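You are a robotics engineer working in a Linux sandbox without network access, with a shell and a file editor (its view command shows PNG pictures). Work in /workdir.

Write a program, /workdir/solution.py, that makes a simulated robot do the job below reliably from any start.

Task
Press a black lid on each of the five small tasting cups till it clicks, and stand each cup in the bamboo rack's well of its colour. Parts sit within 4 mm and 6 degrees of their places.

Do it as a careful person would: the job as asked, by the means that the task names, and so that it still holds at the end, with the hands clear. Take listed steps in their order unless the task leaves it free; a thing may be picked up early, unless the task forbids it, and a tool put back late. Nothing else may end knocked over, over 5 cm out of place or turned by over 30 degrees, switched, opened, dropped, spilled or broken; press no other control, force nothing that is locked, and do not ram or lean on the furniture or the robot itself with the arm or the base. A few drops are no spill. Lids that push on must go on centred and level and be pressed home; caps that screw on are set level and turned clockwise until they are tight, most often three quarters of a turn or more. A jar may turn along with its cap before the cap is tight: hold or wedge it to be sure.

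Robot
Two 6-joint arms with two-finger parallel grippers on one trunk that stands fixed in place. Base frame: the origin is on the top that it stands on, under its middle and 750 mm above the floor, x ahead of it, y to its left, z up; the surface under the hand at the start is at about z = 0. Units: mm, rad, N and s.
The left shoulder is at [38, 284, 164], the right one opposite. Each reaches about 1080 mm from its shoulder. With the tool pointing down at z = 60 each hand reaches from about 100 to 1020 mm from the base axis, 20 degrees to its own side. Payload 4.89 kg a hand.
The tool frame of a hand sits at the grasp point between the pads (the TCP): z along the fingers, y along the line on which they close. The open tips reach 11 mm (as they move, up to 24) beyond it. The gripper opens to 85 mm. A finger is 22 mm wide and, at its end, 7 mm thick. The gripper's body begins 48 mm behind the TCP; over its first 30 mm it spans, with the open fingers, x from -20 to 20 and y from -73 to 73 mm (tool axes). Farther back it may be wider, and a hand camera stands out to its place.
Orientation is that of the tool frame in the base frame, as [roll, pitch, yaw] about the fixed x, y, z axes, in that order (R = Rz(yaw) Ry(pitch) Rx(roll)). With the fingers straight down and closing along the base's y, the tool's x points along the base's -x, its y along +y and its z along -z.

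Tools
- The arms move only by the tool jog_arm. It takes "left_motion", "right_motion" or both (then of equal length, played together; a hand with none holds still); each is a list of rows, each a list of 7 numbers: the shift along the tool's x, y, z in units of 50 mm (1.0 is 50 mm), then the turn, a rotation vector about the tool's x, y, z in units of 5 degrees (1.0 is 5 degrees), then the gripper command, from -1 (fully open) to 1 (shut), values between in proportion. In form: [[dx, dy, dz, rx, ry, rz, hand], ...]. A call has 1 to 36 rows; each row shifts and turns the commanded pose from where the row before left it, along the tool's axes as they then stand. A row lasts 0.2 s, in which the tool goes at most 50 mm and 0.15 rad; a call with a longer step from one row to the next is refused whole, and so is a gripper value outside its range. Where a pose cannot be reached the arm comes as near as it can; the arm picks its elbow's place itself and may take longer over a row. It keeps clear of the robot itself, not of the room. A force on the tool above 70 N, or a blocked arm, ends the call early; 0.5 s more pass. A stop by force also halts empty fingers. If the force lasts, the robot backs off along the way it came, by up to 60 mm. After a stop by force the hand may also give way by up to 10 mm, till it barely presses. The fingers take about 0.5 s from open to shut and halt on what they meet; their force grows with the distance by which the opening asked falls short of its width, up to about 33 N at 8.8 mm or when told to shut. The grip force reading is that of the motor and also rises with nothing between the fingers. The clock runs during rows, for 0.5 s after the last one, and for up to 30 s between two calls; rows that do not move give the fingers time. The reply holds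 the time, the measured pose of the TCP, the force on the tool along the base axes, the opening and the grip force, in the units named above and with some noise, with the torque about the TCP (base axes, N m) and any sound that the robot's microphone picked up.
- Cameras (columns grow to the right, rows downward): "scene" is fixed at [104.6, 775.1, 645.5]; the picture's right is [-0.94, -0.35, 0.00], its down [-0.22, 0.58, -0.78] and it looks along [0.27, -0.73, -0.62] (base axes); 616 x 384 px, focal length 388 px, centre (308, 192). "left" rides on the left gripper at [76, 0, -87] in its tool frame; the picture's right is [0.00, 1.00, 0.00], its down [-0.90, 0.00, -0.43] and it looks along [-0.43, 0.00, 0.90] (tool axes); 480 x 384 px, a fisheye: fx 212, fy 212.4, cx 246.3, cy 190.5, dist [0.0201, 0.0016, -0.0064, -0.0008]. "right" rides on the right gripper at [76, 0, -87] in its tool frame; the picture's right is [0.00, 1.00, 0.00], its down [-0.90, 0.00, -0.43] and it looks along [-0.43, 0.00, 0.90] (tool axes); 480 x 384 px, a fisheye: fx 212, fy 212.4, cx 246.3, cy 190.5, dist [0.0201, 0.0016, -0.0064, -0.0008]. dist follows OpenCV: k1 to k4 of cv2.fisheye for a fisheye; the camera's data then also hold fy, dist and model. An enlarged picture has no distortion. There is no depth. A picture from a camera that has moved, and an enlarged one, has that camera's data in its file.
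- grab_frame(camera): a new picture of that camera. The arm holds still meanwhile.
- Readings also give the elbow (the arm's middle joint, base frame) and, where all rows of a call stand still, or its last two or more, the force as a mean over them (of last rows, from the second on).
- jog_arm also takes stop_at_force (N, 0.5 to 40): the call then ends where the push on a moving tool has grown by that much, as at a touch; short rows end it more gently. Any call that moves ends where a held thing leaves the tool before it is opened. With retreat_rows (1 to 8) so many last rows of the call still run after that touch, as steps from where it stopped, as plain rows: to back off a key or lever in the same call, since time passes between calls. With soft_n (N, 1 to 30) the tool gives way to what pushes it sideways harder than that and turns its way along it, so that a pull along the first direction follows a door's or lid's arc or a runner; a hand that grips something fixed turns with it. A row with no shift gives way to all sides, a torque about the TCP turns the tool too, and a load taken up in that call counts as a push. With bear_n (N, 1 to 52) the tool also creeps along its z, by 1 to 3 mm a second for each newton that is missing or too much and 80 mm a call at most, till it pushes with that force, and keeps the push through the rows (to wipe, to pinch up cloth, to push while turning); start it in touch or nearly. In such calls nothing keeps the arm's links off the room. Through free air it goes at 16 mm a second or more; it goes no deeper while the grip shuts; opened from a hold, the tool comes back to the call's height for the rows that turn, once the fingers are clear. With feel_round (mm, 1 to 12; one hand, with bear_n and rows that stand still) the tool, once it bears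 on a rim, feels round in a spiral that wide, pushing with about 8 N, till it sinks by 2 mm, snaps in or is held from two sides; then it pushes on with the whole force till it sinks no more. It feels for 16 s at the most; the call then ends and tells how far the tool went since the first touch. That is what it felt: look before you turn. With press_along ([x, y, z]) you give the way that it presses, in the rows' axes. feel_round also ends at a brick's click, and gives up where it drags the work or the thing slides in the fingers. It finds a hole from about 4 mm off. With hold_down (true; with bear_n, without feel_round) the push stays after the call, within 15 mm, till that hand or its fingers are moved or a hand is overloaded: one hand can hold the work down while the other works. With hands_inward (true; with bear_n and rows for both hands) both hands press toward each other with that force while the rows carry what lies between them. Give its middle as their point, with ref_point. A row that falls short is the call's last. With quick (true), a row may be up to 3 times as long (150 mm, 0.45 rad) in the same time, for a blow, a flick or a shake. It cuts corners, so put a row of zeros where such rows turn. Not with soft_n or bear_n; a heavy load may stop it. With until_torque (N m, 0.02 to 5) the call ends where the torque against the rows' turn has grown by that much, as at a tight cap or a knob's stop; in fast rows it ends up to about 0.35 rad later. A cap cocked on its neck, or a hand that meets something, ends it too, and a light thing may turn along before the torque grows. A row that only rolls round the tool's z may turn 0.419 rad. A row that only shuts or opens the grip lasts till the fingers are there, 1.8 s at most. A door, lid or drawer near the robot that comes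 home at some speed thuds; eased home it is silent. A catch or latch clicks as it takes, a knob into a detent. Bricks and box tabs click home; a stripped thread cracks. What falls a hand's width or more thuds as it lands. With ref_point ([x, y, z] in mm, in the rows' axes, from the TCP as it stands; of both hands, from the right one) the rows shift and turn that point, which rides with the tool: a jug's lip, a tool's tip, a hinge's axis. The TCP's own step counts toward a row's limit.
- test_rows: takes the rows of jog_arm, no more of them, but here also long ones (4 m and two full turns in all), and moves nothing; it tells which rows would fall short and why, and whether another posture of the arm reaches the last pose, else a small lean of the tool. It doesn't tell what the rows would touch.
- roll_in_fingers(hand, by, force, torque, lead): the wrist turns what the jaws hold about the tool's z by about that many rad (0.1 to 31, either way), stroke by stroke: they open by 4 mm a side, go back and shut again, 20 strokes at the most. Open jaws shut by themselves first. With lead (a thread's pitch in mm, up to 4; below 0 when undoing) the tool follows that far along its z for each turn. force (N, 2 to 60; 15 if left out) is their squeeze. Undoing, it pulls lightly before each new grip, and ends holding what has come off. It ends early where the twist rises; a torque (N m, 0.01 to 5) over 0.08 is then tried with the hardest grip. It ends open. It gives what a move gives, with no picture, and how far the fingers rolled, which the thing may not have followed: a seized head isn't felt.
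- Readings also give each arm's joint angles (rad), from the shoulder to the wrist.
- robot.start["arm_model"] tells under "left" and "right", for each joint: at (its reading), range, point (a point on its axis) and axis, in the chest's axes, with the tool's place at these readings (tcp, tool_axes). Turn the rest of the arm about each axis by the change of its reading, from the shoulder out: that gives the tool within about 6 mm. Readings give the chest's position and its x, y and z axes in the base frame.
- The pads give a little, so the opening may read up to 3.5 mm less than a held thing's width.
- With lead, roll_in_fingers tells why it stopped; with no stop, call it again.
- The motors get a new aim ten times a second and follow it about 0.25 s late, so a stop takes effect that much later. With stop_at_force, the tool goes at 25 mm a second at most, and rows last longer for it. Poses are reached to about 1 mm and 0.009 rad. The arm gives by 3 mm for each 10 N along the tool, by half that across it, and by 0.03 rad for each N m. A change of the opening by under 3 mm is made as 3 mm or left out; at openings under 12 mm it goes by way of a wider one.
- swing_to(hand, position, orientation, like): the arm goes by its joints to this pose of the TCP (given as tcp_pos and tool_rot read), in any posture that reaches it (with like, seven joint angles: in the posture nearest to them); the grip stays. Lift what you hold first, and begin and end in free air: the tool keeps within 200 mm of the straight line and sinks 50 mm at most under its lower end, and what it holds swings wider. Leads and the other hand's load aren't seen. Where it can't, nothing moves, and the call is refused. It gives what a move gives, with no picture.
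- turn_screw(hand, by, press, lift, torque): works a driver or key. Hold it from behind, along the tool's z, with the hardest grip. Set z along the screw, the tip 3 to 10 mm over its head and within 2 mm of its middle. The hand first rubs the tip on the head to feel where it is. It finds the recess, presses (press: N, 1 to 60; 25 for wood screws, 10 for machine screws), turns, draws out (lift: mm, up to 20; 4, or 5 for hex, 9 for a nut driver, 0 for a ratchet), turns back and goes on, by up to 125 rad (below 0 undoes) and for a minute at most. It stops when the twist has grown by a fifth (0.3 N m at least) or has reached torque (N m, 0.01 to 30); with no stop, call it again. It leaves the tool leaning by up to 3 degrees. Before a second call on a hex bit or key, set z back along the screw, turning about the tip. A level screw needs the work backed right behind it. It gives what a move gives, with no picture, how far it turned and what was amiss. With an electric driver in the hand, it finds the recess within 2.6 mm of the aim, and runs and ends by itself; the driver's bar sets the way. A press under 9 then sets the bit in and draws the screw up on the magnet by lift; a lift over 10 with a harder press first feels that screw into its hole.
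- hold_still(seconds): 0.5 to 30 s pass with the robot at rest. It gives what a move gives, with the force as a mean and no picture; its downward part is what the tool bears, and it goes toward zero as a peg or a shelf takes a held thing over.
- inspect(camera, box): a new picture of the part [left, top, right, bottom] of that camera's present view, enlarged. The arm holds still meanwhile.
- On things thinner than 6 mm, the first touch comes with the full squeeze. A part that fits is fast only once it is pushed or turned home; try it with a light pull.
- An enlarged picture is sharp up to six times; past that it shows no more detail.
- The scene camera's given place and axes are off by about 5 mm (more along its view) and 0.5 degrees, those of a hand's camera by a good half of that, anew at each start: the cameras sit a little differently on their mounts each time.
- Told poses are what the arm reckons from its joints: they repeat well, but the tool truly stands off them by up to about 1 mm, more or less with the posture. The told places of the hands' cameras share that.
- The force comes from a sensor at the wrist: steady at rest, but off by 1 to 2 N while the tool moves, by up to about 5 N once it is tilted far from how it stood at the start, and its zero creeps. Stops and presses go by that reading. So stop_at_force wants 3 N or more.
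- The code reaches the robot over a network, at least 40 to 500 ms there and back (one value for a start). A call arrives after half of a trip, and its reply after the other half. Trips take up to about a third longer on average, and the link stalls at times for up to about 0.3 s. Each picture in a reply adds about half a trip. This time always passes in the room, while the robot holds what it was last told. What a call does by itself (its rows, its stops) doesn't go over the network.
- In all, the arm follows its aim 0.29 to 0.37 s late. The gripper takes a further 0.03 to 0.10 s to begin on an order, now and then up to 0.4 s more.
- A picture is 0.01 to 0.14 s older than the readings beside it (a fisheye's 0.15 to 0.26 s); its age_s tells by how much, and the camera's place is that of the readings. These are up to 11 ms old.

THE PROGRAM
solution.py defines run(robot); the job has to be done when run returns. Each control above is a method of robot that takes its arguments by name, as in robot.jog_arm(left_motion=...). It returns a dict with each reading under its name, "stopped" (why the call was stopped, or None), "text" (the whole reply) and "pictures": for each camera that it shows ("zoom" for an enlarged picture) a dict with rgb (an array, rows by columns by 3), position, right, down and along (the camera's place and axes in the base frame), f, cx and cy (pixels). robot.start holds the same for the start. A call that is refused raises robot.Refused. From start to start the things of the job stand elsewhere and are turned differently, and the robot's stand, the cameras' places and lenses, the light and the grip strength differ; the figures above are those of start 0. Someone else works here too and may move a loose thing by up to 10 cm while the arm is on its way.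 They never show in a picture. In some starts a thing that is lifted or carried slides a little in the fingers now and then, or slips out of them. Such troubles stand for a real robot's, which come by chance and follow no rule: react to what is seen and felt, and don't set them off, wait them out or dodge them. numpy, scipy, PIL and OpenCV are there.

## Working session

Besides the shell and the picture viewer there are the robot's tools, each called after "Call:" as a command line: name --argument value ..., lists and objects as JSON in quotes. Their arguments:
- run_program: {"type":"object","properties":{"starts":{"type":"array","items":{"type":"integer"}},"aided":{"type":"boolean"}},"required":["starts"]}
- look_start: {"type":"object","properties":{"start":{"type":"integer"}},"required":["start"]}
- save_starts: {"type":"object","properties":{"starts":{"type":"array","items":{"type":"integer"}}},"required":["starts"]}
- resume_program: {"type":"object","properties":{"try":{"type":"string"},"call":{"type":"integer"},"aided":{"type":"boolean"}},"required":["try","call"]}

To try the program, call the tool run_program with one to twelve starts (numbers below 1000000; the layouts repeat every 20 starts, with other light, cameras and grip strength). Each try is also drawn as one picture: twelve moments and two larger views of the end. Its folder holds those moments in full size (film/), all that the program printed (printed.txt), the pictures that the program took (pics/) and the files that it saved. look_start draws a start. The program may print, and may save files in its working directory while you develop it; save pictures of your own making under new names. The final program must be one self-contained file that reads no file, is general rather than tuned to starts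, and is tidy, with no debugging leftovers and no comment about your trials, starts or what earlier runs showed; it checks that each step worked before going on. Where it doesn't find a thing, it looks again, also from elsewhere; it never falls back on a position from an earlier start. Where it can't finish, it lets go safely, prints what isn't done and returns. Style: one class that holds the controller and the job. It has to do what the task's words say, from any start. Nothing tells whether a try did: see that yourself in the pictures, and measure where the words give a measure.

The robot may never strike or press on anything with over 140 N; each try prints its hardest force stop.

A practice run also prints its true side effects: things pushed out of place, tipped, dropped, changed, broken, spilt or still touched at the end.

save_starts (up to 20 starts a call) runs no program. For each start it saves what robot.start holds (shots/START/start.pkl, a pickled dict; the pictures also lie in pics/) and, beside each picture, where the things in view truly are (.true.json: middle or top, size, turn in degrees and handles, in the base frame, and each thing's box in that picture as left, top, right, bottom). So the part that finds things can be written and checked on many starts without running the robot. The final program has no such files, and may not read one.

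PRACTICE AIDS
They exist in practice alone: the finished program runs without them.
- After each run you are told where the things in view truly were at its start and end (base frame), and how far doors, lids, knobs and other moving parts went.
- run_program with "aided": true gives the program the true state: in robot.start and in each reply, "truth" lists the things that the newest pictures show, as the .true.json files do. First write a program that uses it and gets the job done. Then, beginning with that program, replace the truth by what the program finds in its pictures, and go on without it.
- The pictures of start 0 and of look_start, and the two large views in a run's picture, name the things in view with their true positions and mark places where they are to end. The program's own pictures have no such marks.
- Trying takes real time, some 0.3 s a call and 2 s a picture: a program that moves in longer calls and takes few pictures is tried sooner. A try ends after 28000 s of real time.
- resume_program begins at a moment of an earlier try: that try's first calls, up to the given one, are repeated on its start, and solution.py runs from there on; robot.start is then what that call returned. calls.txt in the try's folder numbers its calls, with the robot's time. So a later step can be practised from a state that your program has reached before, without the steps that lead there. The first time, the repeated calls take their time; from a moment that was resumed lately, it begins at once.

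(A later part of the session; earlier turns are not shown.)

```bash
cd /workdir; cat src/d_things.py
```

```text
    # ------------------------------------------------------------------ cups and lids in pictures

    @staticmethod
    def top_of(thing):
        """The profile of a lid, or of the lid or the rim on a cup."""
        if thing.colour is None:
            return np.array(LID)
        return np.array(LID) + [LID_SEAT, 0.0] if thing.lidded else np.array(CUP_RIM)

    def surface(self, thing):
        """Points on the rings of a thing, in the base frame."""
        profile = [*self.top_of(thing), *[(0.0, FOOT_RADIUS)] * (thing.colour is not None)]
        return thing.foot + rings(profile, 24) @ frame_of(thing.axis)

    @staticmethod
    def arcs(points):
        """Short pieces of the rings through these points."""
        return np.array([points, points + unit(np.cross(UP, points))])

    @staticmethod
    def rays(points, eye):
        """Heights and radii of places on the way from each point to an eye."""
        places = points[:, None] + unit(eye - points)[:, None] * np.geomspace(0.7, 50.0, 12)[:, None]
        return places[..., 2], np.linalg.norm(places[..., :2], axis=2)

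    @staticmethod
    def radius_at(height, points, eye):
        """How far from the axis the line from each point to an eye crosses a height."""
        share = (height - points[:, 2]) / (eye[2] - points[:, 2])
        return np.linalg.norm((points + (eye - points) * share[:, None])[:, :2], axis=1)

    def lid_edges(self, eye, loose):
        """Pieces of a lid's rings that its own shell does not hide from an eye; a loose lid may show its inside.

        From the side, the upper rings are black on black, so fewer pieces of them are taken."""
        points = rings(LID, 48) if unit(eye)[2] > 0.7 else np.vstack([rings(LID[:1], 96), rings(LID[1:], 14)])
        heights, radii = self.rays(points, eye)
        points = points[~((heights < np.interp(radii, *np.array(LID)[::-1].T[::-1]) - 0.3) & (radii < LID[0][1])).any(axis=1)]
        if loose and eye[2] < 0.0:
            inner = rings(LID_INSIDE, 48)
            shown = (self.radius_at(0.0, inner, eye) < LID[0][1] - 2.0) & (unit(inner * [1, 1, 0]) @ unit(eye) < -0.1)
            points = np.vstack([points[points[:, 2] > 0.0], rings(LID[:1], 96), inner[shown]])
        return self.arcs(points)

    @staticmethod
    def outline(profile, eye):
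        """Pieces of the outline of a convex body of revolution, as seen from an eye."""
        points = rings(profile, 72)
        local = (points - eye) @ frame_of(unit(points.mean(axis=0) - eye)).T
        flat = (1000.0 * local[:, :2] / local[:, 2:]).astype(np.float32)
        order = cv2.convexHull(flat, returnPoints=False).ravel()
        order = np.append(order, order[0])
        length = np.append(0.0, np.cumsum(np.linalg.norm(np.diff(flat[order], axis=0), axis=1)))
        along = (np.arange(64) + 0.5) / 64
        first, middle, second = (np.column_stack([np.interp((along + lead) * length[-1], length, column)
                                                  for column in points[order].T]) for lead in (-0.007, 0.0, 0.007))
        return np.array([middle, middle + second - first])

    def edges(self, thing, eye):
        """The pieces of edges that a thing shows to an eye, in its own frame."""
        if thing.colour is None:
            return self.lid_edges(eye, True)
        if thing.lidded:
            pieces = [self.lid_edges(eye - LID_SEAT * UP, False) + LID_SEAT * UP]
        else:
            rim = self.outline(CUP_RIM, eye)
            heights, radii = self.rays(rim[0], eye)
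            pieces = [rim[:, ~((heights < CUP_SLEEVE[1][0]) & (radii < CUP_MOUTH[0][1])).any(axis=1)]]
            pieces += [self.outline(CUP_MOUTH, eye)] * int(unit(eye - CUP_HEIGHT * UP)[2] > 0.3)
        height, radius = max(self.top_of(thing), key=lambda ring: ring[1])
        sides, hem = self.outline(CUP_SLEEVE, eye), rings(CUP_SLEEVE[:1], 40)
        sides = sides[:, (sides[0, :, 2] > CUP_SLEEVE[0][0] + 0.5) & (sides[0, :, 2] < height - 2.0)]
        hem = hem[((unit(hem * [1, 1, 0]) - 0.1 * UP) * unit(eye - hem)).sum(axis=1) > 0.0]
        sleeve = np.concatenate([sides, self.arcs(hem)], axis=1)
        shown = (self.radius_at(height, sleeve[0], eye) > radius + 1.0) | (eye[2] < height)
        return np.concatenate([*pieces, sleeve[:, shown]], axis=1)

    def fit_thing(self, views, thing, reach, shift, lean):
        """The thing laid on its edges in the views; shift and lean tell how sure its pose is."""
        frame = frame_of(thing.axis)
        pivot = np.array([0.0, 0.0, 8.0 if thing.colour is None else CUP_HEIGHT - 2.0])

        def placed(values, points):
            turned = Rotation.from_rotvec([*values[3:], 0.0], degrees=True).apply(points - pivot)
            return thing.foot + values[:3] + (turned + pivot) @ frame

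        def contour(view, values):
            origin = placed(values, np.zeros(3))
            return self.edges(thing, (placed(values, np.eye(3)) - origin) @ (view.position - origin))

        def image(view, values, points):
            return self.pixels_and_scale(view, placed(values, points))

        views = [view for view in views if self.shows(view, thing.foot + pivot @ frame)]
        slack = 1.2 if thing.colour is None or thing.lidded else 2.0
        values, quality = self.fit(views, contour, image, np.zeros(5), np.array([*shift, lean, lean]), reach, slack)
        foot, head = placed(values, np.array([[0.0, 0.0, 0.0], [0.0, 0.0, 1.0]]))
        return changed(thing, foot=foot, axis=head - foot, quality=quality)

    @staticmethod
    def shows(view, point):
        pixel = project(view, point)
        return np.all(pixel > 5) and np.all(pixel < np.array(view.free.shape[::-1]) - 5)

    @staticmethod
    def values_at(view, layer, points):
        """The values of a picture's layer at those of the points that are not hidden."""
        pixels = project(view, points)[None]
        return sample(layer, pixels)[sample(view.free, pixels) > 0.99]

    def has_shade(self, views, thing):
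        """Whether the pictures are black where a thing's lid would be, or else white at its rim."""
        top, black = self.top_of(thing), thing.colour is None or thing.lidded
        points = thing.foot + rings((top[1:] + top[:-1]) / 2 - [0.0, 0.6]) @ frame_of(thing.axis)
        shades = np.vstack([self.values_at(view, view.logs, points) - self.whites[view.hand] for view in views])
        return len(shades) > 0 and (np.median(shades) < -0.55) == black

    def colour_of(self, views, cup):
        """The well whose label has the hue of a cup's sleeve, if the sleeve is seen and any has."""
        frame = frame_of(cup.axis)
        points = rings([(h, np.interp(h, *zip(*CUP_SLEEVE))) for h in range(22, 57, 3)], 36)
        tints = []
        for view in views:
            eye, view = frame @ (view.position - cup.foot), changed(view, free=view.free.copy())
            self.hide(view, cup.foot + rings(self.top_of(cup)) @ frame)
            facing_eye = unit(points * [1, 1, 0]) @ unit(eye) > 0.15
            if facing_eye.any():
                tints += list(self.values_at(view, self.tint(view), cup.foot + points[facing_eye] @ frame))
        tints = np.reshape(tints, (-1, 2))
        votes = ((unit(tints) @ unit(self.labels).T > 0.92) & (np.linalg.norm(tints, axis=1) > 0.12)[:, None]).sum(axis=0)
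        return int(np.argmax(votes)) if votes.max() > max(0.3 * len(tints), 8) else None

    def at_rest(self, thing):
        """The thing put exactly into the way of resting that it is near; resting tells if there is one."""
        axes = [UP, -UP]
        if thing.colour is not None:
            slope = LYING_SLOPES[thing.lidded]
            axes.append(unit(thing.axis * [1, 1, 0]) * np.cos(slope) + UP * np.sin(slope))
        axis = max(axes, key=lambda axis: axis @ thing.axis)
        rested = changed(thing, axis=axis, foot=thing.foot + (thing.axis - axis) * self.length(thing) / 2, resting=True)
        levels = [0.0, BOARD_TOP] if self.ground(self.middle(thing))[0] < RACK_TOP else [WELL_FLOOR, RACK_TOP]
        gap = min(self.surface(rested)[:, 2].min() - np.array(levels), key=abs)
        if axis @ thing.axis > np.cos(np.radians(4.0)) and abs(gap) < 4.5:
            return changed(rested, foot=rested.foot - gap * UP)
        return changed(thing, resting=False)

    def best_match(self, views, guesses, reach):
        """The thing that the views bear out best, starting from each of the guesses; None if none fits."""
        def merit(thing):
            return thing.quality + 0.1 * (thing.lidded and thing.colour in self.clicked)

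        fits = [self.fit_thing(views, guess, reach, (8.0, 8.0, 5.0), 8.0) for guess in guesses]
        found = []
        for thing in sorted(fits, key=merit)[-8:]:
            for _ in range(2):
                thing = self.fit_thing(views, thing, 3.0, (8.0, 8.0, 8.0), 8.0)
            thing.quality = np.mean([self.fit_thing([view], thing, 2.5, (2.0, 2.0, 2.0), 2.0).quality for view in views])
            if thing.quality > GOOD_FIT and self.has_shade(views, thing):
                colour = None if thing.colour is None else self.colour_of(views, thing)
                if (colour is None) == (thing.colour is None):
                    found.append(self.at_rest(changed(thing, colour=colour)))
        return max(found, key=merit, default=None)

    # ------------------------------------------------------------------ surveying the table

    def paint(self, view, size):
        """Maps of where each label's colour, and last of all black, stands out in patches under a size in pixels."""
        tint, window = self.tint(view), np.ones((size, size), np.uint8)
        rack = changed(view, free=np.ones_like(view.free))
        self.hide(rack, self.laid(self.rack, np.array(list(product(*zip(-RACK_HALF, RACK_HALF), (BOARD_TOP, RACK_TOP))))))
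        maps = []
        for label, y in zip(self.labels, WELL_YS):
            along, across = unit(label), unit(label)[::-1] * [1, -1]
            match = cv2.GaussianBlur((tint @ along - 2.0 * np.abs(tint @ across)).astype(np.float32), (0, 0), 1.0)
            match = np.maximum(match, 0.0)
            ground = cv2.morphologyEx(match, cv2.MORPH_OPEN, window)
            if (rack.free == 0).any():
                ground[rack.free == 0] = np.percentile(match[rack.free == 0], 70)
            marks = changed(view, free=np.ones_like(view.free))
            self.hide(marks, self.laid(self.rack, rings([(RACK_TOP, WELL_RADIUS + 4)]) + [WELL_X, y, 0]))
            self.hide(marks, self.laid(self.rack, np.array(list(product(
                (-RACK_HALF[0] - 2, LABEL_FAR + 3), (y - LABEL_HALF - 3, y + LABEL_HALF + 3), (BOARD_TOP, RACK_TOP))))))
            maps.append(np.clip((match - ground) / (0.4 * np.linalg.norm(label)), 0.0, 1.0) * marks.free)
        dark = cv2.morphologyEx(view.logs.max(axis=2), cv2.MORPH_BLACKHAT, window)
        view.maps = [layer.astype(np.float32) for layer in (*maps, np.clip(dark, 0.0, 1.0))]

    def ground(self, places):
        """Height of what a thing would stand on at each of these places."""
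        places = np.atleast_2d(places)
        heights = np.where(self.inside(self.board, BOARD_HALF, places) > 0, BOARD_TOP, 0.0)
        return np.where(self.inside(self.rack, RACK_HALF, places) > 0, RACK_TOP, heights)

    @staticmethod
    def inside(pose, half, places):
        """How far places lie inside a rectangle's edge."""
        places = np.atleast_2d(places)
        local = spun(np.column_stack([places[:, :2] - pose[:2], np.zeros(len(places))]), -pose[2])
        return (half - np.abs(local[:, :2])).min(axis=1)

    def well(self, colour):
        return self.laid(self.rack, np.array([WELL_X, WELL_YS[colour], WELL_FLOOR]))

    def peaks(self, views, layer, heights, least):
        """The places where a map shows a patch of a cup's width in all views, at one of the heights; strongest first."""
        charts = []
        for height in heights:
            chart = self.mosaic(views, lambda view: view.maps[layer], height).mean(axis=0).filled(0.0).astype(np.float32)
            charts.append(cv2.GaussianBlur(chart, (0, 0), 16.0 / AREA_CELL) - cv2.GaussianBlur(chart, (0, 0), 32.0 / AREA_CELL))
        chart, level = np.max(charts, axis=0), np.argmax(charts, axis=0)
        cells = np.argwhere((chart == cv2.dilate(chart, np.ones((9, 9), np.uint8))) & (chart > least))
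        places = [np.append(AREA_LOW + AREA_CELL * cell, heights[level[tuple(cell)]])
                  for cell in sorted(cells, key=lambda cell: -chart[tuple(cell)])]
        return [place for place in places if np.all(place[:2] > AREA_LOW + 25) and np.all(place[:2] < AREA_HIGH - 25)]

    @staticmethod
    def overlap(views, colour, middles, axes, least):
        """How well a cup's sleeve, or else a lid, in each of these poses covers what the maps show of its colour."""
        if colour is None:
            points, normals = shell([(-7.5, 0.0), (-7.5, 14.0), (-7.5, 22.0), (-7.5, 28.6), (0.0, 27.5), (7.5, 22.0), (7.5, 13.0), (7.5, 0.0)])
        else:
            points, normals = shell(np.linspace(*CUP_SLEEVE, 6) - [CUP_HEIGHT / 2, 0.0])
        points, normals = middles[:, None] + points @ frame_of(axes), normals @ frame_of(axes)
        score = np.zeros(len(middles))
        for view in views:
            rays, pixels = view.position - points, project(view, points)
            areas = np.maximum((normals * rays).sum(axis=2), 0.0) / np.linalg.norm(rays, axis=2) ** 3
            shown = sample(view.maps[-1 if colour is None else colour], pixels) - least
            score += (shown * sample(view.free, pixels) * areas).sum(axis=1)
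        return score

    def variants(self, colour, poses):
        """A lid, or a cup with and without its lid, in each pose; a pose is a middle and an axis."""
        things = [Record(colour=colour, lidded=lidded, foot=middle, axis=axis)
                  for middle, axis in poses for lidded in (False, True)[:1 + (colour is not None)]]
        return [changed(thing, foot=2.0 * thing.foot - self.middle(thing)) for thing in things]

    def guess_cup(self, views, colour, place):
        """The likeliest ways in which a cup stands or lies at a place that shows its colour."""
        views = [view for view in views if self.shows(view, place) and unit(view.position - place)[2] > 0.55]
        slope = LYING_SLOPES[False]
        lying = [(spun([np.cos(slope), 0.0, np.sin(slope)], heading), 22.7) for heading in range(0, 360, 15)]
        places = place[:2] + np.array(list(product(np.arange(-24.0, 25.0, 3.0), repeat=2)))
        poses = []
        for axis, height in [(UP, 32.0), (-UP, 36.0), *lying]:
            middles = np.column_stack([places, self.ground(places) + height])
            scores = self.overlap(views, colour, middles, axis, 0.25)
            poses.append((scores.max(), middles[np.argmax(scores)], axis))
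        best = max(poses[2:], key=lambda pose: pose[0])
        reverse = max((pose for pose in poses[2:] if pose[2] @ best[2] < 0), key=lambda pose: pose[0])
        return self.variants(colour, [pose[1:] for pose in sorted([*poses[:2], best, reverse], key=lambda pose: -pose[0])])

    def guess_black(self, place):
        """What a black patch may be: a lid either way up, or the lid on a cup of some colour."""
        ground = np.append(place[:2], self.ground(place))
        well = min(map(self.well, range(len(WELL_YS))), key=lambda well: np.linalg.norm(well - ground))
        cup = Record(colour=0, lidded=True, foot=well if np.linalg.norm((well - ground)[:2]) < 15.0 else ground, axis=UP)
        middle = (cup.foot + LID_SEAT * UP if place[2] > 60.0 else ground) + LID_HEIGHT / 2 * UP
        lids = self.variants(None, [(middle, UP), (middle, -UP)])
        return [cup, *lids] if place[2] > 60.0 else [*lids, cup]

    def leads(self, views, known):
        """Groups of guesses, one for each place that is worth a closer look."""
        for thing in known:
            yield [thing] + [changed(thing, lidded=not thing.lidded)] * (thing.colour is not None)
        coloured = [self.peaks(views, colour, [38.0], 0.012)[:3] for colour in range(len(WELL_YS))]
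        black = self.peaks(views, -1, [18.0, 45.0, 82.0], 0.12)
        for rank, patches in enumerate((black[:10], black[10:16], black[16:22])):
            for colour, places in enumerate(coloured):
                if colour not in self.cups and rank < len(places):
                    yield self.guess_cup(views, colour, places[rank])
            yield from map(self.guess_black, patches)

    def look_around(self, place):
        """Close pictures of a place from two sides; the hand stays over the board, clear of what stands round it."""
        hand = self.take_turn(place)
        x, y = np.clip(place[:2] - [15.0, 0.0], [220.0, self.board[1] - 330.0], self.board[:2] + [170.0, 330.0])
        views = []
        for side in (-1, 1)[::1 if self.pose(hand)[0][1] < y else -1]:
            spot = np.array([x, y + 95.0 * side])
            away = spot - self.bases[hand]
            self.travel(hand, [*(self.bases[hand] + unit(away) * max(np.linalg.norm(away), 270.0)), 200.0], facing())
            views.append(self.zoom(hand, place, 70.0))
        return views

    def guess_askew(self, views, thing):
        """Guesses for a thing that lies anyhow near its place, as after a fall: a random search over its poses."""
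        for view in views:
            self.paint(view, 241)
        place = self.middle(thing)
        middles = self.chance.uniform([*(place[:2] - 25.0), 5.0], [*(place[:2] + 25.0), 110.0], (300, 3))
        axes, scores = unit(self.chance.normal(size=middles.shape)), np.zeros(len(middles))
        for stride in np.geomspace(10.0, 0.7, 60):
            trial = middles + self.chance.normal(0.0, stride, axes.shape), unit(axes + self.chance.normal(0.0, stride / 35.0, axes.shape))
            score = self.overlap(views, thing.colour, *trial, 0.45)
            better = score > scores
            middles[better], axes[better], scores[better] = trial[0][better], trial[1][better], score[better]
        poses = []
        for index in np.argsort(-scores):
            if scores[index] > 0.6 * scores.max() and all(axes[index] @ axis < 0.98 for _, axis in poses):
                poses.append((middles[index], axes[index]))
        nearby = [(middle + self.chance.normal(0.0, 1.5, 3), unit(axis + self.chance.normal(0.0, 0.1, 3)))
                  for middle, axis in poses[:2] * 8]
        return self.variants(thing.colour, poses[:12] + nearby)

    def hide_others(self, view, thing):
        """Masks the known things that stand between the camera and a thing."""
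        middle = self.middle(thing)
        for other in self.things():
            points = self.surface(other)
            if self.distance(other, middle) > 0.0 and points[:, 2].max() > middle[2]:
                self.hide(view, points)

    def identify(self, views, guesses):
        """The thing that the views show: one that rests as guessed, or else one that lies askew there."""
        for view in views:
            self.hide_others(view, guesses[0])
        thing = self.best_match(views, guesses, 10.0)
        if thing and thing.resting and thing.quality > SURE_FIT:
            return thing
        sought = thing or min(guesses, key=lambda guess: guess.colour is not None)
        return self.best_match(views, [thing] * bool(thing) + self.guess_askew(views, sought), 8.0)

    def examine(self, guesses):
        return self.identify(self.look_around(self.middle(guesses[0])), guesses)

    def is_known(self, thing):
        """Whether a thing is, or takes up the room of, one that has been found."""
        return any(self.distance(other, self.middle(thing)) < -2.0 for other in self.things())

    def all_found(self):
        return len(self.cups) == len(WELL_YS) <= len(self.lids) + sum(cup.lidded for cup in self.cups.values())

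    def survey(self):
        """Looks over the whole area and finds the board, the rack, the cups and the loose lids."""
        views, shift = [], 25.0 * (self.surveys % 3 - 1) * (self.surveys > 0)
        self.surveys += 1
        for hand in SIDES:
            self.asked[hand] = 85.0
            self.rest(hand)
        for hand, side in SIDES.items():
            self.take_turn([0.0, side])
            for x, y in ((420.0, 340.0), (300.0, 190.0), (420.0, 50.0)):
                self.travel(hand, [x + 2.0 * abs(shift), side * y + shift, 320.0], facing())
                views += [self.picture(hand, box) for box in ([31, 0, 246, 215], [246, 0, 461, 215])]
        self.locate_rack(views)
        for view in views:
            self.paint(view, 81)
        known, self.cups, self.lids = self.things(), {}, []
        for guesses in self.leads(views, known):
            if self.all_found():
                break
            thing = None if self.is_known(guesses[0]) else self.examine(guesses)
            if thing and not self.is_known(thing):
                self.keep(thing)

    def locate_rack(self, views):
        """Finds the board and the rack; the first time, also the cameras' errors and the wells' colours."""
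        self.board, quality = self.find_board(views)
        if quality < 0.15:
            raise Setback("the board is not to be seen")
        self.balance(views)
        fits = [self.find_rack(views)]
        if self.labels is not None:
            fits.append(self.fit_rack(views, self.rack, 4.0))
        self.rack, quality = max(fits, key=lambda fit: fit[1])
        if quality < 0.2:
            raise Setback("the rack is not to be seen")
        if self.labels is None:
            self.labels = self.read_labels(self.calibrate())
            for view in views:
                self.mount(view, self.mounts[view.hand])
            self.board = self.find_board(views)[0]

    def calibrate(self):
        """Finds the error of each camera's mount from close pictures of the rack, and returns these."""
        close = []
        for hand, side in reversed(SIDES.items()):
            self.take_turn([0.0, side])
            views = []
            for x, y, z, yaw in ((30, 50, 260, 0), (30, -40, 150, 0), (-20, 0, 170, 85), (-20, 0, 170, -85)):
                self.travel(hand, self.laid(self.rack, np.array([x, side * y, z])), facing(yaw))
                views.append(self.picture(hand, [141, 0, 351, 210]))
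            rack, error, quality = self.fit_mount(views)
            if quality < 0.65:
                raise Setback("the views of the rack do not agree")
            self.rack, self.mounts[hand] = rack, error
            for view in views:
                self.mount(view, error)
            close += views
        return close
```

```bash
cd /workdir; cat src/e_motion.py; cat dev/tail.py dev/inj.py dev/sum.py
```

```text
    # ------------------------------------------------------------------ moving the arms

    def pose(self, hand):
        return (np.array(self.reading[hand + "_tcp_pos"], float),
                Rotation.from_euler("xyz", self.reading[hand + "_tool_rot"]))

    def rows(self, hand, poses, step, swing=0.13):
        """Rows that lead the tool from where it is through the poses, in straight lines."""
        position, turn = self.pose(hand)
        grip, rows = 1.0 - 2.0 * self.asked[hand] / 85.0, []
        for target, aim in poses:
            shift, twist = target - position, (turn.inv() * aim).as_rotvec()
            count = int(max(np.linalg.norm(shift) / step, np.linalg.norm(twist) / swing)) + 1
            for index in range(count):
                along = (turn * Rotation.from_rotvec(twist * index / count)).inv().apply(shift / count)
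                rows.append([*map(float, along / 50.0), *map(float, np.degrees(twist / count) / 5.0), grip])
            position, turn = target, aim
        return rows

    def move(self, hand, poses, step=40.0, **options):
        """Moves through the poses and lets the arm settle; tells whether it was stopped on the way."""
        rows = self.rows(hand, poses, step)
        rows += [[0.0] * 6 + rows[-1][6:]] * 2
        for first in range(0, len(rows), 36):
            self.reading = self.robot.jog_arm(**{hand + "_motion": rows[first:first + 36]}, **options)
            if self.cups and "snap" in str(self.reading.get("heard")):
                self.clicked.add(min(self.cups.values(), key=lambda cup: self.distance(cup, self.pose(hand)[0])).colour)
            if self.reading["stopped"]:
                return True
        return False

    def shift(self, hand, by, step=40.0, **options):
        position, turn = self.pose(hand)
        return self.move(hand, [(position + by, turn)], step, **options)

    def grip(self, hand, opening):
        self.asked[hand] = float(np.clip(opening, 0.0, 85.0))
        for _ in range(3):
            if not self.shift(hand, np.zeros(3)):
                break

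    def safe_height(self):
        """The TCP's height at which the fingers and what they hold pass over everything."""
        tops = [self.surface(thing)[:, 2].max() for thing in self.things()]
        below = 28.0
        if self.held:
            below = max(below, np.linalg.norm(self.surface(self.held)[:, [0, 2]], axis=1).max())
        return max([WELL_FLOOR + LID_SEAT + LID_HEIGHT, *tops]) + 12.0 + below

    def route(self, hand, target, aim):
        """Poses that lead up, across and down to a pose, turning the way that the wrist allows."""
        position, turn = self.pose(hand)
        safe = self.safe_height()
        start, end = (np.array([*at[:2], max(at[2], safe)]) for at in (position, target))
        yaws, tilts = np.transpose([yaw_and_tilt(turn), yaw_and_tilt(aim)])
        halfway = facing(yaws.mean(), tilts.mean() * (np.ptp(yaws) < 50.0))
        poses = [(start, turn)] * int(start[2] > position[2] + 1.0)
        poses += [((start + end) / 2, halfway), (end, aim)]
        return poses + [(np.array(target, float), aim)] * int(end[2] > target[2] + 1.0)

    def travel(self, hand, target, aim):
        if self.move(hand, self.route(hand, target, aim)):
            raise Setback("the arm was stopped on its way")
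        self.settle(hand, target, aim)

    def settle(self, hand, target, aim, tolerance=2.5):
        """Takes out what is left between the tool's pose and the one asked for."""
        for _ in range(3):
            position, turn = self.pose(hand)
            miss = np.linalg.norm(position - target)
            if miss < tolerance and (turn.inv() * aim).magnitude() < 0.012 * tolerance:
                return
            if miss > 25.0 or self.move(hand, [(np.array(target, float), aim)]):
                break
        if np.linalg.norm(self.pose(hand)[0] - target) > 3.0:
            raise Setback("the arm did not reach its place")

    def rest(self, hand):
        """Takes a hand up and out to its side of the table."""
        target, (position, turn) = REST * [1, SIDES[hand], 1], self.pose(hand)
        if np.linalg.norm(position - target) > 5.0:
            if position[2] > 250.0:
                self.move(hand, [(np.array([*position[:2], target[2]]), turn)])
            self.travel(hand, target, facing())

    @staticmethod
    def hand_for(place):
        return "left" if place[1] > 0 else "right"

    def take_turn(self, place):
        """The hand on whose side a place lies; the other one makes room."""
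        self.rest(OTHER[self.hand_for(place)])
        return self.hand_for(place)

    # ------------------------------------------------------------------ choosing poses

    def things(self):
        return [*self.cups.values(), *self.lids]

    @staticmethod
    def length(thing):
        return LID_HEIGHT if thing.colour is None else LID_SEAT + LID_HEIGHT if thing.lidded else CUP_HEIGHT

    @staticmethod
    def width(thing):
        return LID_WIDTH if thing.colour is None or thing.lidded else CUP_WIDTH

    @staticmethod
    def middle(thing):
        return thing.foot + thing.axis * (LID_HEIGHT if thing.colour is None else CUP_HEIGHT) / 2

    def distance(self, thing, points):
        """How far points are from a thing, roughly."""
        along = (points - thing.foot) @ thing.axis
        across = np.linalg.norm(points - thing.foot - along[..., None] * thing.axis, axis=-1)
        return np.maximum(across - self.width(thing) / 2, np.maximum(-along, along - self.length(thing)))

    def clearance(self, points, spared):
        """The least distance of points from the other things, the rack, the robot's post and the area's bounds."""
        on_board = spun(points - [*self.board[:2], 0.0], -self.board[2])
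        leaflet = np.max([(BOARD_HALF[0] + 10.0 - on_board[:, 0]) * 0.88 + points[:, 2] * 0.47,
                          np.abs(on_board[:, 1]) - 285.0, points[:, 2] - 275.0], axis=0)
        beyond = np.maximum(np.minimum(BOARD_HALF[0] + 140.0 - on_board[:, 0], on_board[:, 1] + BOARD_HALF[1] + 90.0),
                            points[:, 2] - 260.0)
        post = np.linalg.norm(points[:, :2], axis=1) - np.where(points[:, 2] < 125.0, 78.0, 45.0)
        rack = np.maximum(-self.inside(self.rack, RACK_HALF, points), 5.0 * (points[:, 2] - RACK_TOP))
        board = np.maximum(-self.inside(self.board, BOARD_HALF, points), 15.0 * (points[:, 2] - BOARD_TOP))
        others = [self.distance(thing, points) for thing in self.things() if thing is not spared]
        return np.min([leaflet, beyond, post, rack, board, 15.0 * points[:, 2], *others])

    def rate(self, hand, option, points, spared):
        """What speaks against a pose of the tool; infinite where it is not clear or not for this arm."""
        yaw, fingers = yaw_and_tilt(option.turn)[0], option.turn.apply(UP)
        wrist = option.position - WRIST * fingers - [*self.bases[hand], 0.0]
        reach = np.linalg.norm(wrist[:2])
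        if not (YAW_RANGE[hand][0] <= yaw <= YAW_RANGE[hand][1] and 232.0 < reach < 830.0):
            return np.inf
        arm_yaw = np.degrees(np.arctan2(wrist[1], wrist[0]) + SIDES[hand] * np.arcsin(WRIST_OFFSET / reach))
        forearm_height = wrist[2] - WRIST_LINK * unit(spun(fingers, -arm_yaw)[::2])[0]
        if forearm_height < 135.0:
            return np.inf
        room = self.clearance(option.position + option.turn.apply(points), spared)
        if room < 1.0:
            return np.inf
        return option.cost - min(room, 12.0) + 0.01 * abs(yaw) + 0.25 * max(265.0 - reach, reach - 780.0, 0.0)

    def in_reach(self, hand, poses):
        rows = self.rows(hand, poses, 80.0, 0.3)
        return len(rows) <= 36 and "every row is in reach" in self.robot.test_rows(**{hand + "_motion": rows})["text"]

    def choose(self, hand, options, opening, spared):
        """Of options with a cost, a position and a turn, the best one that is clear and in reach.

        With each survey, chance has a greater say, so that what failed is not repeated in the same way."""
        points = gripper_points(opening)
        self.last_aim = options[0].position if options else self.last_aim
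        costs = np.array([self.rate(hand, option, points, spared) for option in options])
        for index in np.argsort(costs + self.chance.uniform(0.0, 0.6 * min(self.surveys, 15), len(costs)))[:25]:
            option = options[index]
            if costs[index] < np.inf and self.in_reach(hand, self.route(hand, option.position, option.turn)):
                return option
        return None

    def grasp(self, thing, yaw, tilt):
        """The tool's pose for holding a thing, and the thing's width there."""
        turn, aside = facing(yaw, tilt), 0.0
        if thing.colour is None:
            height, width = 3.5, LID_WIDTH
            depth = (3.5 if thing.axis[2] > 0.0 else 7.0) + abs(turn.inv().apply(thing.axis)[1]) * width / 2
            aside = np.clip(tilt / 4.0, -4.5, 4.5) * (abs(thing.axis[2]) > 0.98)
        elif thing.axis[2] < -0.7:
            height, depth, width = 16.0, 11.0, 41.0
        elif thing.axis[2] < 0.7:
            height, depth, width = 32.0, 11.0, 45.0
        else:
            height, depth, width = 62.0, 14.0, self.width(thing)
        position = thing.foot + height * thing.axis + turn.apply([aside, 0.0, depth - fingertip(width)])
        tips = position + turn.apply(list(product((-11, 11), (-width / 2 - 7, width / 2 + 7), [fingertip(width)])))
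        floor = self.ground(self.middle(thing))[0] if self.surface(thing)[:, 2].min() > 30.0 else BOARD_TOP * (
            self.inside(self.board, BOARD_HALF, self.middle(thing))[0] > 0)
        return Record(position=position + UP * max(floor + 1.5 - tips[:, 2].min(), 0.0), turn=turn, width=width, cost=0.0)

    def grasps(self, thing):
        """Ways to take a thing, with the fingers closing level and square to its axis; those that can right it cost less."""
        heading = np.degrees(np.arctan2(thing.axis[1], thing.axis[0]))
        yaws = [*range(-150, 151, 15), *((heading + np.array([0, 180])) % 360 - 180)]
        options = []
        for yaw, tilt in product(yaws, range(-30, 61 if thing.axis[2] < -0.7 else 37, 6)):
            axis = facing(yaw, tilt).inv().apply(thing.axis)
            if abs(axis[1]) > 0.18:
                continue
            option, slant = self.grasp(thing, yaw, tilt), self.slant(axis)
            if thing.axis[2] > 0.7:
                option.cost = 0.4 * abs(slant)
            elif thing.colour is None:
                option.cost = 0.4 * (abs(slant) if abs(slant) < 100.0 else 180.0 - abs(slant))
            elif thing.axis[2] < -0.7:
                option.cost = 0.4 * abs(slant)
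            else:
                option.cost = 0.3 * abs(slant) - 50.0 if TILTS[0] < slant < TILTS[1] else 0.2 * abs(tilt)
            option.cost += 100.0 * abs(axis[1])
            options.append(option)
        return options

    @staticmethod
    def slant(axis):
        """The tool's tilt at which an axis, given in tool axes, points up."""
        return np.degrees(np.arctan2(axis[0], -axis[2]))

    def posed(self, foot, yaw, lean=0.0):
        """The tool's pose that brings the held thing's foot to a place, its axis leaning toward the camera's side."""
        turn = facing(yaw, self.slant(self.held.axis) - lean)
        return Record(position=foot - turn.apply(self.held.foot), turn=turn, foot=foot, lean=lean, cost=0.0)

    def ways_to_stand(self, foot):
        return [self.posed(foot, yaw) for yaw in range(-150, 151, 15)]

    def ways_to_put_down(self, spot):
        """Poses that put the held thing on a spot.

        A lid may lean, as it drops flat. What the wrist cannot right is put down so that it can be taken anew."""
        lid = self.held.colour is None
        leans = (20.0, 40.0, TIPPING, 120.0, 150.0, 180.0) if lid else (90.0 - np.degrees(LYING_SLOPES[self.held.lidded]),)
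        options = []
        for yaw, lean in product(range(-150, 151, 15), (0.0, *leans, *np.negative(leans))):
            if not TILTS[0] < self.slant(self.held.axis) - lean < TILTS[1]:
                continue
            thing = changed(self.held, foot=spot, axis=facing(yaw, -lean).apply(-UP))
            thing.foot = 2.0 * spot - [*self.middle(thing)[:2], self.surface(thing)[:, 2].min()]
            option = self.posed(thing.foot, yaw, lean)
            option.cost = 0.2 * min(abs(lean), 180.0 - abs(lean)) + 60.0 * (abs(lean) > TIPPING)
            if lean and not lid:
                again = self.grasp(thing, yaw if lean > 0 else yaw % 360 - 180, -30.0)
                option.cost += self.rate(self.hand_for(spot), again, gripper_points(again.width + 14.0), None)
            options.append(option)
        return options

    def good_for_pressing(self, places):
        """Whether a cup at each place stands wholly on the board, where both hands can work on it."""
        places = np.atleast_2d(places)
        reach = np.array([np.linalg.norm(places[:, :2] - base, axis=1) for base in self.bases.values()])
        return ((self.inside(self.board, BOARD_HALF, places) > 16.0) & (self.inside(self.rack, RACK_HALF, places) < -18.0)
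                & (reach.min(axis=0) > 265.0) & (reach.max(axis=0) < 720.0))

    def free_spots(self, near):
        """Roomy places on the board, not far from a place but clear of it; best first and some way apart."""
        spots = self.laid(self.board, np.array(list(product(range(-130, 131, 10), range(-350, 351, 10), [BOARD_TOP]))))
        spots = spots[self.good_for_pressing(spots) & self.good_for_pressing(spots + [0, 12, 0])
                      & self.good_for_pressing(spots - [0, 12, 0])]
        room = np.min([np.linalg.norm((spots - self.middle(thing))[:, :2], axis=1) for thing in self.things()]
                      + [np.linalg.norm((spots - near)[:, :2], axis=1), 45.0 - self.inside(self.rack, RACK_HALF, spots), np.full(len(spots), 105.0)], axis=0)
        chosen = []
        for index in np.argsort(0.03 * np.linalg.norm((spots - near)[:, :2], axis=1) - room):
            if room[index] > 70.0 and all(np.linalg.norm(spots[index] - other) > 35.0 for other in chosen):
                chosen.append(spots[index])
        return chosen[:10]
# ---- development wrapper
import pickle, time, sys, traceback
ROUNDS = 10
np.set_printoptions(suppress=True, linewidth=200, precision=1)
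class Dev(TastingFlight):
    LOG = None
    def log(s, *a):
        print('%6.1f' % s.reading['time'], *a, file=s.LOG); s.LOG.flush()
    def d(s, t):
        if t is None: return 'None'
        return '%s%s %s ax%s q%.2f' % ('lid' if t.colour is None else 'GYRBP'[t.colour], '+' * t.lidded, t.foot.round(1), (np.degrees(t.axis[:2]).round(1) if t.axis[2] > .9 else (t.axis * 100).round()), getattr(t, 'quality', 0))
    def tr(s, t):
        if t is None: return ''
        best = None
        for u in s.truth:
            if ('sip lid' if t.colour is None else 'tasting cup') in u['name']:
                e = s.middle(t) - u['centre']
                if best is None or np.linalg.norm(e) < np.linalg.norm(best[0]): best = (e, u['tilt'])
        return '' if best is None else 'err%s t%s' % (best[0].round(1), best[1])
    def picture(s, hand, box):
        reply = s.robot.inspect(camera=hand, box=[int(edge) for edge in box])
        p = reply['pictures']['zoom']; s.truth = reply.get('truth', [])
        v = s.make_view(hand, p, s.pose(hand), s.reading[hand + '_opening']); v.n = s.n; s.n += 1
        pickle.dump(dict(p, rgb=cv2.imencode('.jpg', p['rgb'][..., ::-1], [1, 97])[1], hand=hand, n=v.n, truth=s.truth, mount=s.mounts[hand], time=s.reading['time'], tool={k: x for k, x in s.reading.items() if k.startswith(hand)}), s.PICS); s.PICS.flush()
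        return v
    def fit_thing(s, views, thing, *a):
        r = super().fit_thing(views, thing, *a); s.fits.append(r)
        pickle.dump(dict(fit=[v.n for v in views], guess=vars(thing), args=a, out=vars(r), by=sys._getframe(1).f_code.co_name), s.PICS)
        return r
    def move(s, hand, poses, step=40.0, **o):
        r = super().move(hand, poses, step, **o); q = s.reading
        if r or q.get('heard') or o or sys._getframe(2).f_code.co_name in ('grip', 'press'):
            s.log('     mv', hand[0], sys._getframe(2).f_code.co_name, q[hand + '_tcp_pos'], 'F', q[hand + '_contact_force'], 'op', q[hand + '_opening'], 'ask', round(s.asked[hand], 1), q[hand + '_finger_force'], (q['stopped'] or '')[:60 if 'force on' in (q['stopped'] or '') or 'held thing' in (q['stopped'] or '') else 300], q.get('heard') or '')
        
        return r
    def choose(s, hand, options, opening, spared):
        r = super().choose(hand, options, opening, spared)
        s.log('   choose', hand, r and (r.position.round(1), np.round(yaw_and_tilt(r.turn)), 'room %.1f' % s.clearance(r.position + r.turn.apply(gripper_points(opening)), spared)))
        return r
    def fit_mount(s, *a):
        r = super().fit_mount(*a); s.log('mount', r); return r
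def wrap(name, show):
    def f(s, *a, **k):
        s.fits = []
        if not show: s.log(name, *[s.d(x) if isinstance(x, Record) else x for x in [*a, *k.values()]], s.d(s.held) if s.held else '')
        try: r = getattr(TastingFlight, name)(s, *a, **k)
        except Setback as e:
            if not hasattr(e, 'seen'): e.seen = 1; s.log('!!', name, e, 'pic', s.n - 1, [s.d(x) for x in s.fits[-3:]]); s.EV.append('%.0fs:%s' % (s.reading['time'], name))
            raise
        if show: s.log('  ', name, 'p%d' % (s.n - 1), s.d(r), s.tr(r), np.round([x.quality * 100 for x in s.fits[-8:]]).astype(int), s.d(s.held) if name == 'look_in_hand' else '')
        return r
    setattr(Dev, name, f)
for n in ('look', 'look_in_hand', 'examine'): wrap(n, True)
for n in ('survey', 'pick', 'put_down', 'put_lid_on', 'press', 'put_in_well', 'recover', 'lower', 'neighbours', 'turn_over'): wrap(n, False)
def make(robot):
    s = Dev(robot); s.LOG = open('log.txt', 'w'); s.PICS = open('views.pkl', 'wb'); s.n = 0; s.EV = []; s.fits = []; s.truth = []
    return s
def run(robot):
    s = make(robot); s.run()

# ---- injected drops
DROP_P, DROP_MAX = 0.22, 5
def inj_move(s, hand, poses, step=40.0, **o):
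    if not hasattr(s, 'rng'): s.rng = np.random.default_rng(int(s.robot.start['pictures']['left']['rgb'].sum()) + SEED); s.drops = 0
    rows = s.rows(hand, poses, step)
    if s.held and s.held.hand == hand and not o and len(rows) >= 3 and s.drops < DROP_MAX and s.holds(hand) and s.rng.random() < DROP_P and WHICH(s.held):
        k = int(s.rng.integers(0, min(len(rows), 30))); g = rows[0][6]; op = 1 - 2 * (s.reading[hand + '_opening'] + 7) / 85
        rows = rows[:k] + [r[:6] + [op] for r in (rows[k:] + [[0.] * 7] * 2)[:2]] + [[0.] * 6 + [op]] * 2 + [[0.] * 6 + [g]] * 4
        s.reading = s.robot.jog_arm(**{hand + '_motion': rows[:36]}); s.drops += 1
        s.log('## drop', s.d(s.held)[:4], s.reading[hand + '_tcp_pos'], s.reading.get('heard'), s.reading[hand + '_opening']); s.EV.append('drop')
        return True
    return plain_move(s, hand, poses, step, **o)
plain_move = Dev.move; Dev.move = inj_move
def inj_survey(s):
    s.seen_truth = {}
    try: plain_survey(s)
    finally:
        T = list(s.seen_truth.values())
        odd = [t for t in T if t['tilt'] > 2 or (round(t['centre'][2]) not in (19, 20, 44, 50, 77, 78, 79, 80, 84))]
        if odd: s.log('## odd', ' | '.join('%s %s t%s' % (t['name'].split()[0][:3], np.round(t['centre']).astype(int), t['tilt']) for t in odd))
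        s.log('## found', len(s.cups), len(s.lids), sum(c.lidded for c in s.cups.values()), [s.d(t) for t in s.things() if not t.resting])
plain_survey = Dev.survey; Dev.survey = inj_survey
def inj_picture(s, hand, box):
    v = plain_picture(s, hand, box)
    for t in s.truth:
        if 'sip lid' in t['name'] or 'tasting cup' in t['name']: s.seen_truth[(t['name'], tuple(np.round(np.array(t['centre']) / 4)))] = t
    return v
plain_picture = Dev.picture; Dev.picture = inj_picture
SEED = 0; ROUNDS = 16
WHICH = lambda t: True
import sys,glob,re
for d in sorted(glob.glob(f'/workdir/runs/{sys.argv[1]}*')):
    out=[]
    for l in open(d+'/log.txt'):
        w=l.split(); t=w[0].split('.')[0]
        if w[1]=='!!' or w[1]=='##': out.append('\n   '+t+' '+' '.join(w[1:])[:170]+'\n   ')
        elif w[1]=='survey': out.append('S@'+t)
        elif w[1] in('put_down','recover','flip','neighbours','turn_over'): out.append(w[1])
        elif w[1]=='put_lid_on': out.append('L'+re.findall(r' ([GYRBP])\+? ',l)[0])
        elif w[1]=='put_in_well': out.append('W'+w[3][0])
        elif w[1]=='mv' and 'snap' in w[-1]: out.append('snap%.0f'%float(l.split('F [')[1].split(']')[0].split(',')[2]))
        elif w[1]=='mv' and ('thud' in l or 'left the tool' in l): out.append('<%s %s %s>'%(t,w[3],'thud' if 'thud' in l else 'left'))
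    print(d.split('/')[-1],' '.join(out))
```

```bash
cd /workdir; cat src/b_vision.py src/c_find.py
```

```text
    # ------------------------------------------------------------------ pictures

    def picture(self, hand, box):
        reply = self.robot.inspect(camera=hand, box=[int(edge) for edge in box])
        return self.make_view(hand, reply["pictures"]["zoom"], self.pose(hand), self.reading[hand + "_opening"])

    def zoom(self, hand, point, radius):
        """An enlarged picture of what lies within a radius of a point."""
        position, turn = self.pose(hand)
        lens = self.lenses[hand]
        ray = (turn.inv().apply(point - position) - lens.position) @ lens.axes
        middle = lens.centre + lens.focal * np.arctan2(np.linalg.norm(ray[:2]), ray[2]) * unit(ray[:2])
        half = np.clip(lens.focal * np.arctan2(radius, np.linalg.norm(ray)), 40.0, 110.0)
        middle = np.clip(middle, half, lens.size - half)
        return self.picture(hand, [*(middle - half), *(middle + half)])

    def make_view(self, hand, picture, pose, opening):
        """A picture with its camera, and the mask of the pixels that the gripper leaves free."""
        rgb = cv2.GaussianBlur(picture["rgb"].astype(np.float32), (0, 0), 0.7)
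        view = Record(hand=hand, tool=pose[1], told_position=np.array(picture["position"]),
                      told_axes=np.column_stack([picture[key] for key in ("right", "down", "along")]),
                      focal=picture["f"], centre=np.array([picture["cx"], picture["cy"]]) - 0.5,
                      logs=np.log(rgb + 8.0), free=np.ones(rgb.shape[:2], np.float32),
                      grain=1.5 * np.median(np.abs(rgb[2:] - rgb[:-2])))
        self.mount(view, self.mounts[hand])
        for low, high in gripper_boxes(opening)[:5]:
            corners = np.array(list(product(*zip(low - 2, high + 2)))) + [0.0, 3.0 * np.sign(low[1] + high[1]), 0.0]
            self.hide(view, pose[0] + pose[1].apply(corners))
        return view

    @staticmethod
    def mount(view, error):
        """Corrects the camera's told place by the error of its mount (shift and turn in tool axes)."""
        turn = Rotation.from_rotvec(view.tool.apply(error[3:]), degrees=True)
        view.position = view.told_position + view.tool.apply(error[:3])
        view.axes = turn.as_matrix() @ view.told_axes

    @staticmethod
    def hide(view, points):
        hull = cv2.convexHull(np.clip(project(view, points), -9999, 9999).astype(np.int32))
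        cv2.fillConvexPoly(view.free, hull, 0.0)

    # ------------------------------------------------------------------ fitting models to edges

    @staticmethod
    def find_edges(view, pixels, normals, reach, slack):
        """Offsets along the normals to the contour in the picture, and the strength of each edge.

        The contour is first shifted as a whole by up to reach pixels; each point then moves by up to slack."""
        span = int(1.5 * reach + slack) + 3
        places = pixels[:, None] + np.arange(-span, span + 1)[:, None] * normals[:, None]
        across = normals[:, None, ::-1] * [1.0, -1.0]
        logs = sum(sample(view.logs, places + shift * across) for shift in (-1.5, 0.0, 1.5)) / 3
        free = sample(view.free, places) > 0.99
        step = np.roll(logs, -1, axis=1) - np.roll(logs, 1, axis=1)
        size = np.maximum(np.linalg.norm(step, axis=2) / 1.5 - view.grain * np.exp(-logs.mean(axis=2)), 0.0)
        size *= free & np.roll(free, 2, axis=1) & np.roll(free, -2, axis=1)
        strength = size / (size + 0.12)
        rows = np.arange(len(pixels))
        shifts = np.array(list(product(np.arange(-int(reach), int(reach) + 1), repeat=2)))
        columns = np.rint(shifts @ normals.T).astype(int) + span
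        middle = columns[np.argmax(cv2.blur(strength, (2 * int(slack / 2) + 1, 1))[rows, columns].sum(axis=1))]
        near = np.abs(np.arange(2 * span + 1) - middle[:, None]) / slack
        peak = np.argmax(size * np.maximum(1.0 - 0.5 * near ** 2, 0.0) * (near <= 1.0), axis=1).clip(1, 2 * span - 1)
        before, at, after = (size[rows, peak + k] for k in (-1, 0, 1))
        fraction = np.clip(0.5 * (after - before) / np.maximum(2 * at - before - after, 1e-6), -0.5, 0.5)
        return peak + fraction - span, strength[rows, peak] * (at >= np.maximum(before, after))

    def fit(self, views, contour, image, guess, spread, reach, slack=2.0):
        """Parameters that lay a model's contour on the edges in the views, and how well it lies (0 to 1).

        contour(view, parameters) gives the two ends of short pieces in the model's frame;
        image(view, parameters, points) gives their pixels and the pixels per mm."""
        guess = values = np.array(guess, float)
        quality = 0.0
        for whole, play in ((reach, slack), (0.0, 0.75 * slack), (0.0, 0.6 * slack)):
            marks = []
            for view in views:
                starts, ends = contour(view, values)
                if len(starts) < 12:
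                    continue
                pixels, scale = image(view, values, starts)
                normals = unit(image(view, values, ends)[0] - pixels)[:, ::-1] * [1.0, -1.0]
                seen = sample(view.free, pixels[None])[0] > 0.99
                if seen.sum() >= 12:
                    offsets, strength = self.find_edges(view, pixels[seen], normals[seen], whole * scale, max(play * scale, 1.6))
                    marks.append((view, starts[seen], pixels[seen] + offsets[:, None] * normals[seen],
                                  normals[seen], strength, max(0.35 * scale, 0.6)))
            if not marks:
                return guess, 0.0
            weights = np.concatenate([mark[4] for mark in marks])

            def misses(trial):
                return np.concatenate([((image(view, trial, points)[0] - found) * normals).sum(axis=1) / noise
                                       for view, points, found, normals, _, noise in marks])

            def residuals(trial):
                miss = misses(trial)
                return np.concatenate([np.sign(miss) * np.sqrt(weights * np.log1p(miss ** 2)), (trial - guess) / spread])

            values = least_squares(residuals, values, x_scale=spread, max_nfev=25).x
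            quality = np.mean(np.minimum(weights / 0.4, 1.0) * (np.abs(misses(values)) < 1.5))
        return values, quality

    @staticmethod
    def pixels_and_scale(view, points):
        return project(view, points), view.focal / np.linalg.norm(points.mean(axis=0) - view.position)

    @staticmethod
    def rectangle(low, high, height, pitch):
        corners = np.array([[*low, height], [high[0], low[1], height], [*high, height], [low[0], high[1], height]])
        starts, ends = [], []
        for first, second in zip(corners, np.roll(corners, -1, axis=0)):
            along = np.arange(pitch / 2, np.linalg.norm(second - first) - pitch / 3, pitch)
            starts.append(first + along[:, None] * unit(second - first))
            ends.append(starts[-1] + unit(second - first))
        return np.vstack(starts), np.vstack(ends)

    def rack_contour(self):
        labels = [self.rectangle((LABEL_NEAR, y - LABEL_HALF), (LABEL_FAR, y + LABEL_HALF), RACK_TOP, 3.0)
                  for y in WELL_YS]
        return tuple(map(np.concatenate, zip(*labels)))

    @staticmethod
    def laid(pose, points):
        """Points of the board or the rack in the base frame; pose is x, y and yaw."""
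        return spun(points, pose[2]) + [pose[0], pose[1], 0.0]

    def fit_flat(self, views, contour, guess, reach):
        def image(view, pose, points):
            return self.pixels_and_scale(view, self.laid(pose, points))
        return self.fit(views, lambda *_: contour, image, guess, np.array([10.0, 10.0, 3.0]), reach)

    def fit_rack(self, views, guess, reach):
        """The rack's pose from its labels; several yaws are tried, as the lettering has edges too."""
        contour = self.rack_contour()
        fits = [self.fit_flat(views, contour, guess + np.array([0.0, 0.0, turn]), reach) for turn in (0.0, -1.2, 1.2, -2.4, 2.4)]
        return max(fits, key=lambda fit: fit[1])

    def fit_mount(self, views):
        """Finds the error of a camera's mount, along with the rack's pose, from views of the rack."""
        def image(view, values, points):
            self.mount(view, values[3:])
            return self.pixels_and_scale(view, self.laid(values, points))
        contour = self.rack_contour()
        spread = np.array([10.0, 10.0, 3.0, 3.0, 3.0, 5.0, 0.4, 0.4, 0.4])
        fits = [self.fit(views, lambda *_: contour, image, [*guess, *np.zeros(6)], spread, 9.0)
                for guess in [self.fit_rack([view], self.rack, 9.0)[0] for view in views[:2]]]
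        values, quality = max(fits, key=lambda fit: fit[1])
        return values[:3], values[3:], quality
    # ------------------------------------------------------------------ finding the board and the rack

    @staticmethod
    def mosaic(views, layer, height):
        """What the views show at each cell of the area on a level plane; NaN where a view does not see it."""
        x, y = np.meshgrid(*(np.arange(low, high, AREA_CELL) for low, high in zip(AREA_LOW, AREA_HIGH)), indexing="ij")
        cells = np.dstack([x, y, np.full_like(x, height)])
        maps = []
        for view in views:
            pixels = project(view, cells)
            values = sample(layer(view), pixels)
            values[sample(view.free, pixels) < 0.99] = np.nan
            maps.append(values)
        return np.ma.masked_invalid(maps)

    @staticmethod
    def find_rectangle(chart, half):
        """Pose of the rectangle of this size that stands out most from its border in a chart of the area."""
        span = int((np.hypot(*half) + 30) / AREA_CELL)
        x, y = np.mgrid[-span:span + 1, -span:span + 1] * AREA_CELL
        best = (-np.inf, None)
        for yaw in range(-30, 31, 1):
            local = spun(np.column_stack([x.ravel(), y.ravel(), 0 * x.ravel()]), -yaw)[:, :2]
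            outside = (np.abs(local) - half).max(axis=1).reshape(x.shape)
            kernel = (-np.sign(outside) * (np.abs(outside) < 24)).astype(np.float32)
            score = cv2.filter2D(chart.astype(np.float32), -1, kernel, borderType=cv2.BORDER_REPLICATE)
            cell = np.unravel_index(np.argmax(score), score.shape)
            if score[cell] > best[0]:
                best = (score[cell], np.array([*(AREA_LOW + AREA_CELL * np.array(cell)), yaw]))
        return best[1]

    def find_board(self, views):
        red = self.mosaic(views, lambda view: view.logs[..., 0] - np.median(view.logs[..., 0]), BOARD_TOP)
        guess = self.find_rectangle(np.ma.median(red, axis=0).filled(0.0), BOARD_HALF)
        return self.fit_flat(views, self.rectangle(-BOARD_HALF, BOARD_HALF, BOARD_TOP, 10.0), guess, 8.0)

    def balance(self, views):
        """Takes each camera's brightness and colour cast from the board."""
        spots = self.laid(self.board, np.array(list(product(range(-150, 151, 15), range(-370, 371, 15), [BOARD_TOP]))))
        for hand in SIDES:
            shown = [sample(view.logs, project(view, spots)[None])[sample(view.free, project(view, spots)[None]) > 0.99]
                     for view in views if view.hand == hand]
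            self.whites[hand] = np.median(np.vstack(shown), axis=0)

    def tint(self, view):
        return chroma(view.logs - self.whites[view.hand])

    def find_rack(self, views):
        vivid = self.mosaic(views, lambda view: np.minimum(np.linalg.norm(self.tint(view), axis=2), 0.4), RACK_TOP)
        guess = self.find_rectangle(np.ma.median(vivid, axis=0).filled(0.0), RACK_HALF)
        return self.fit_rack(views, guess, 8.0)

    def read_labels(self, views):
        """The tint of each well's label."""
        tints = []
        for y in WELL_YS:
            border = self.rectangle((LABEL_NEAR + 2.5, y - LABEL_HALF + 2.5), (LABEL_FAR - 2.5, y + LABEL_HALF - 2.5),
                                    RACK_TOP, 2.0)[0]
            pixels = [project(view, self.laid(self.rack, border))[None] for view in views]
            tints.append(np.median(np.vstack([sample(self.tint(view), at)[sample(view.free, at) > 0.99]
                                              for view, at in zip(views, pixels)]), axis=0))
        return np.array(tints)
```

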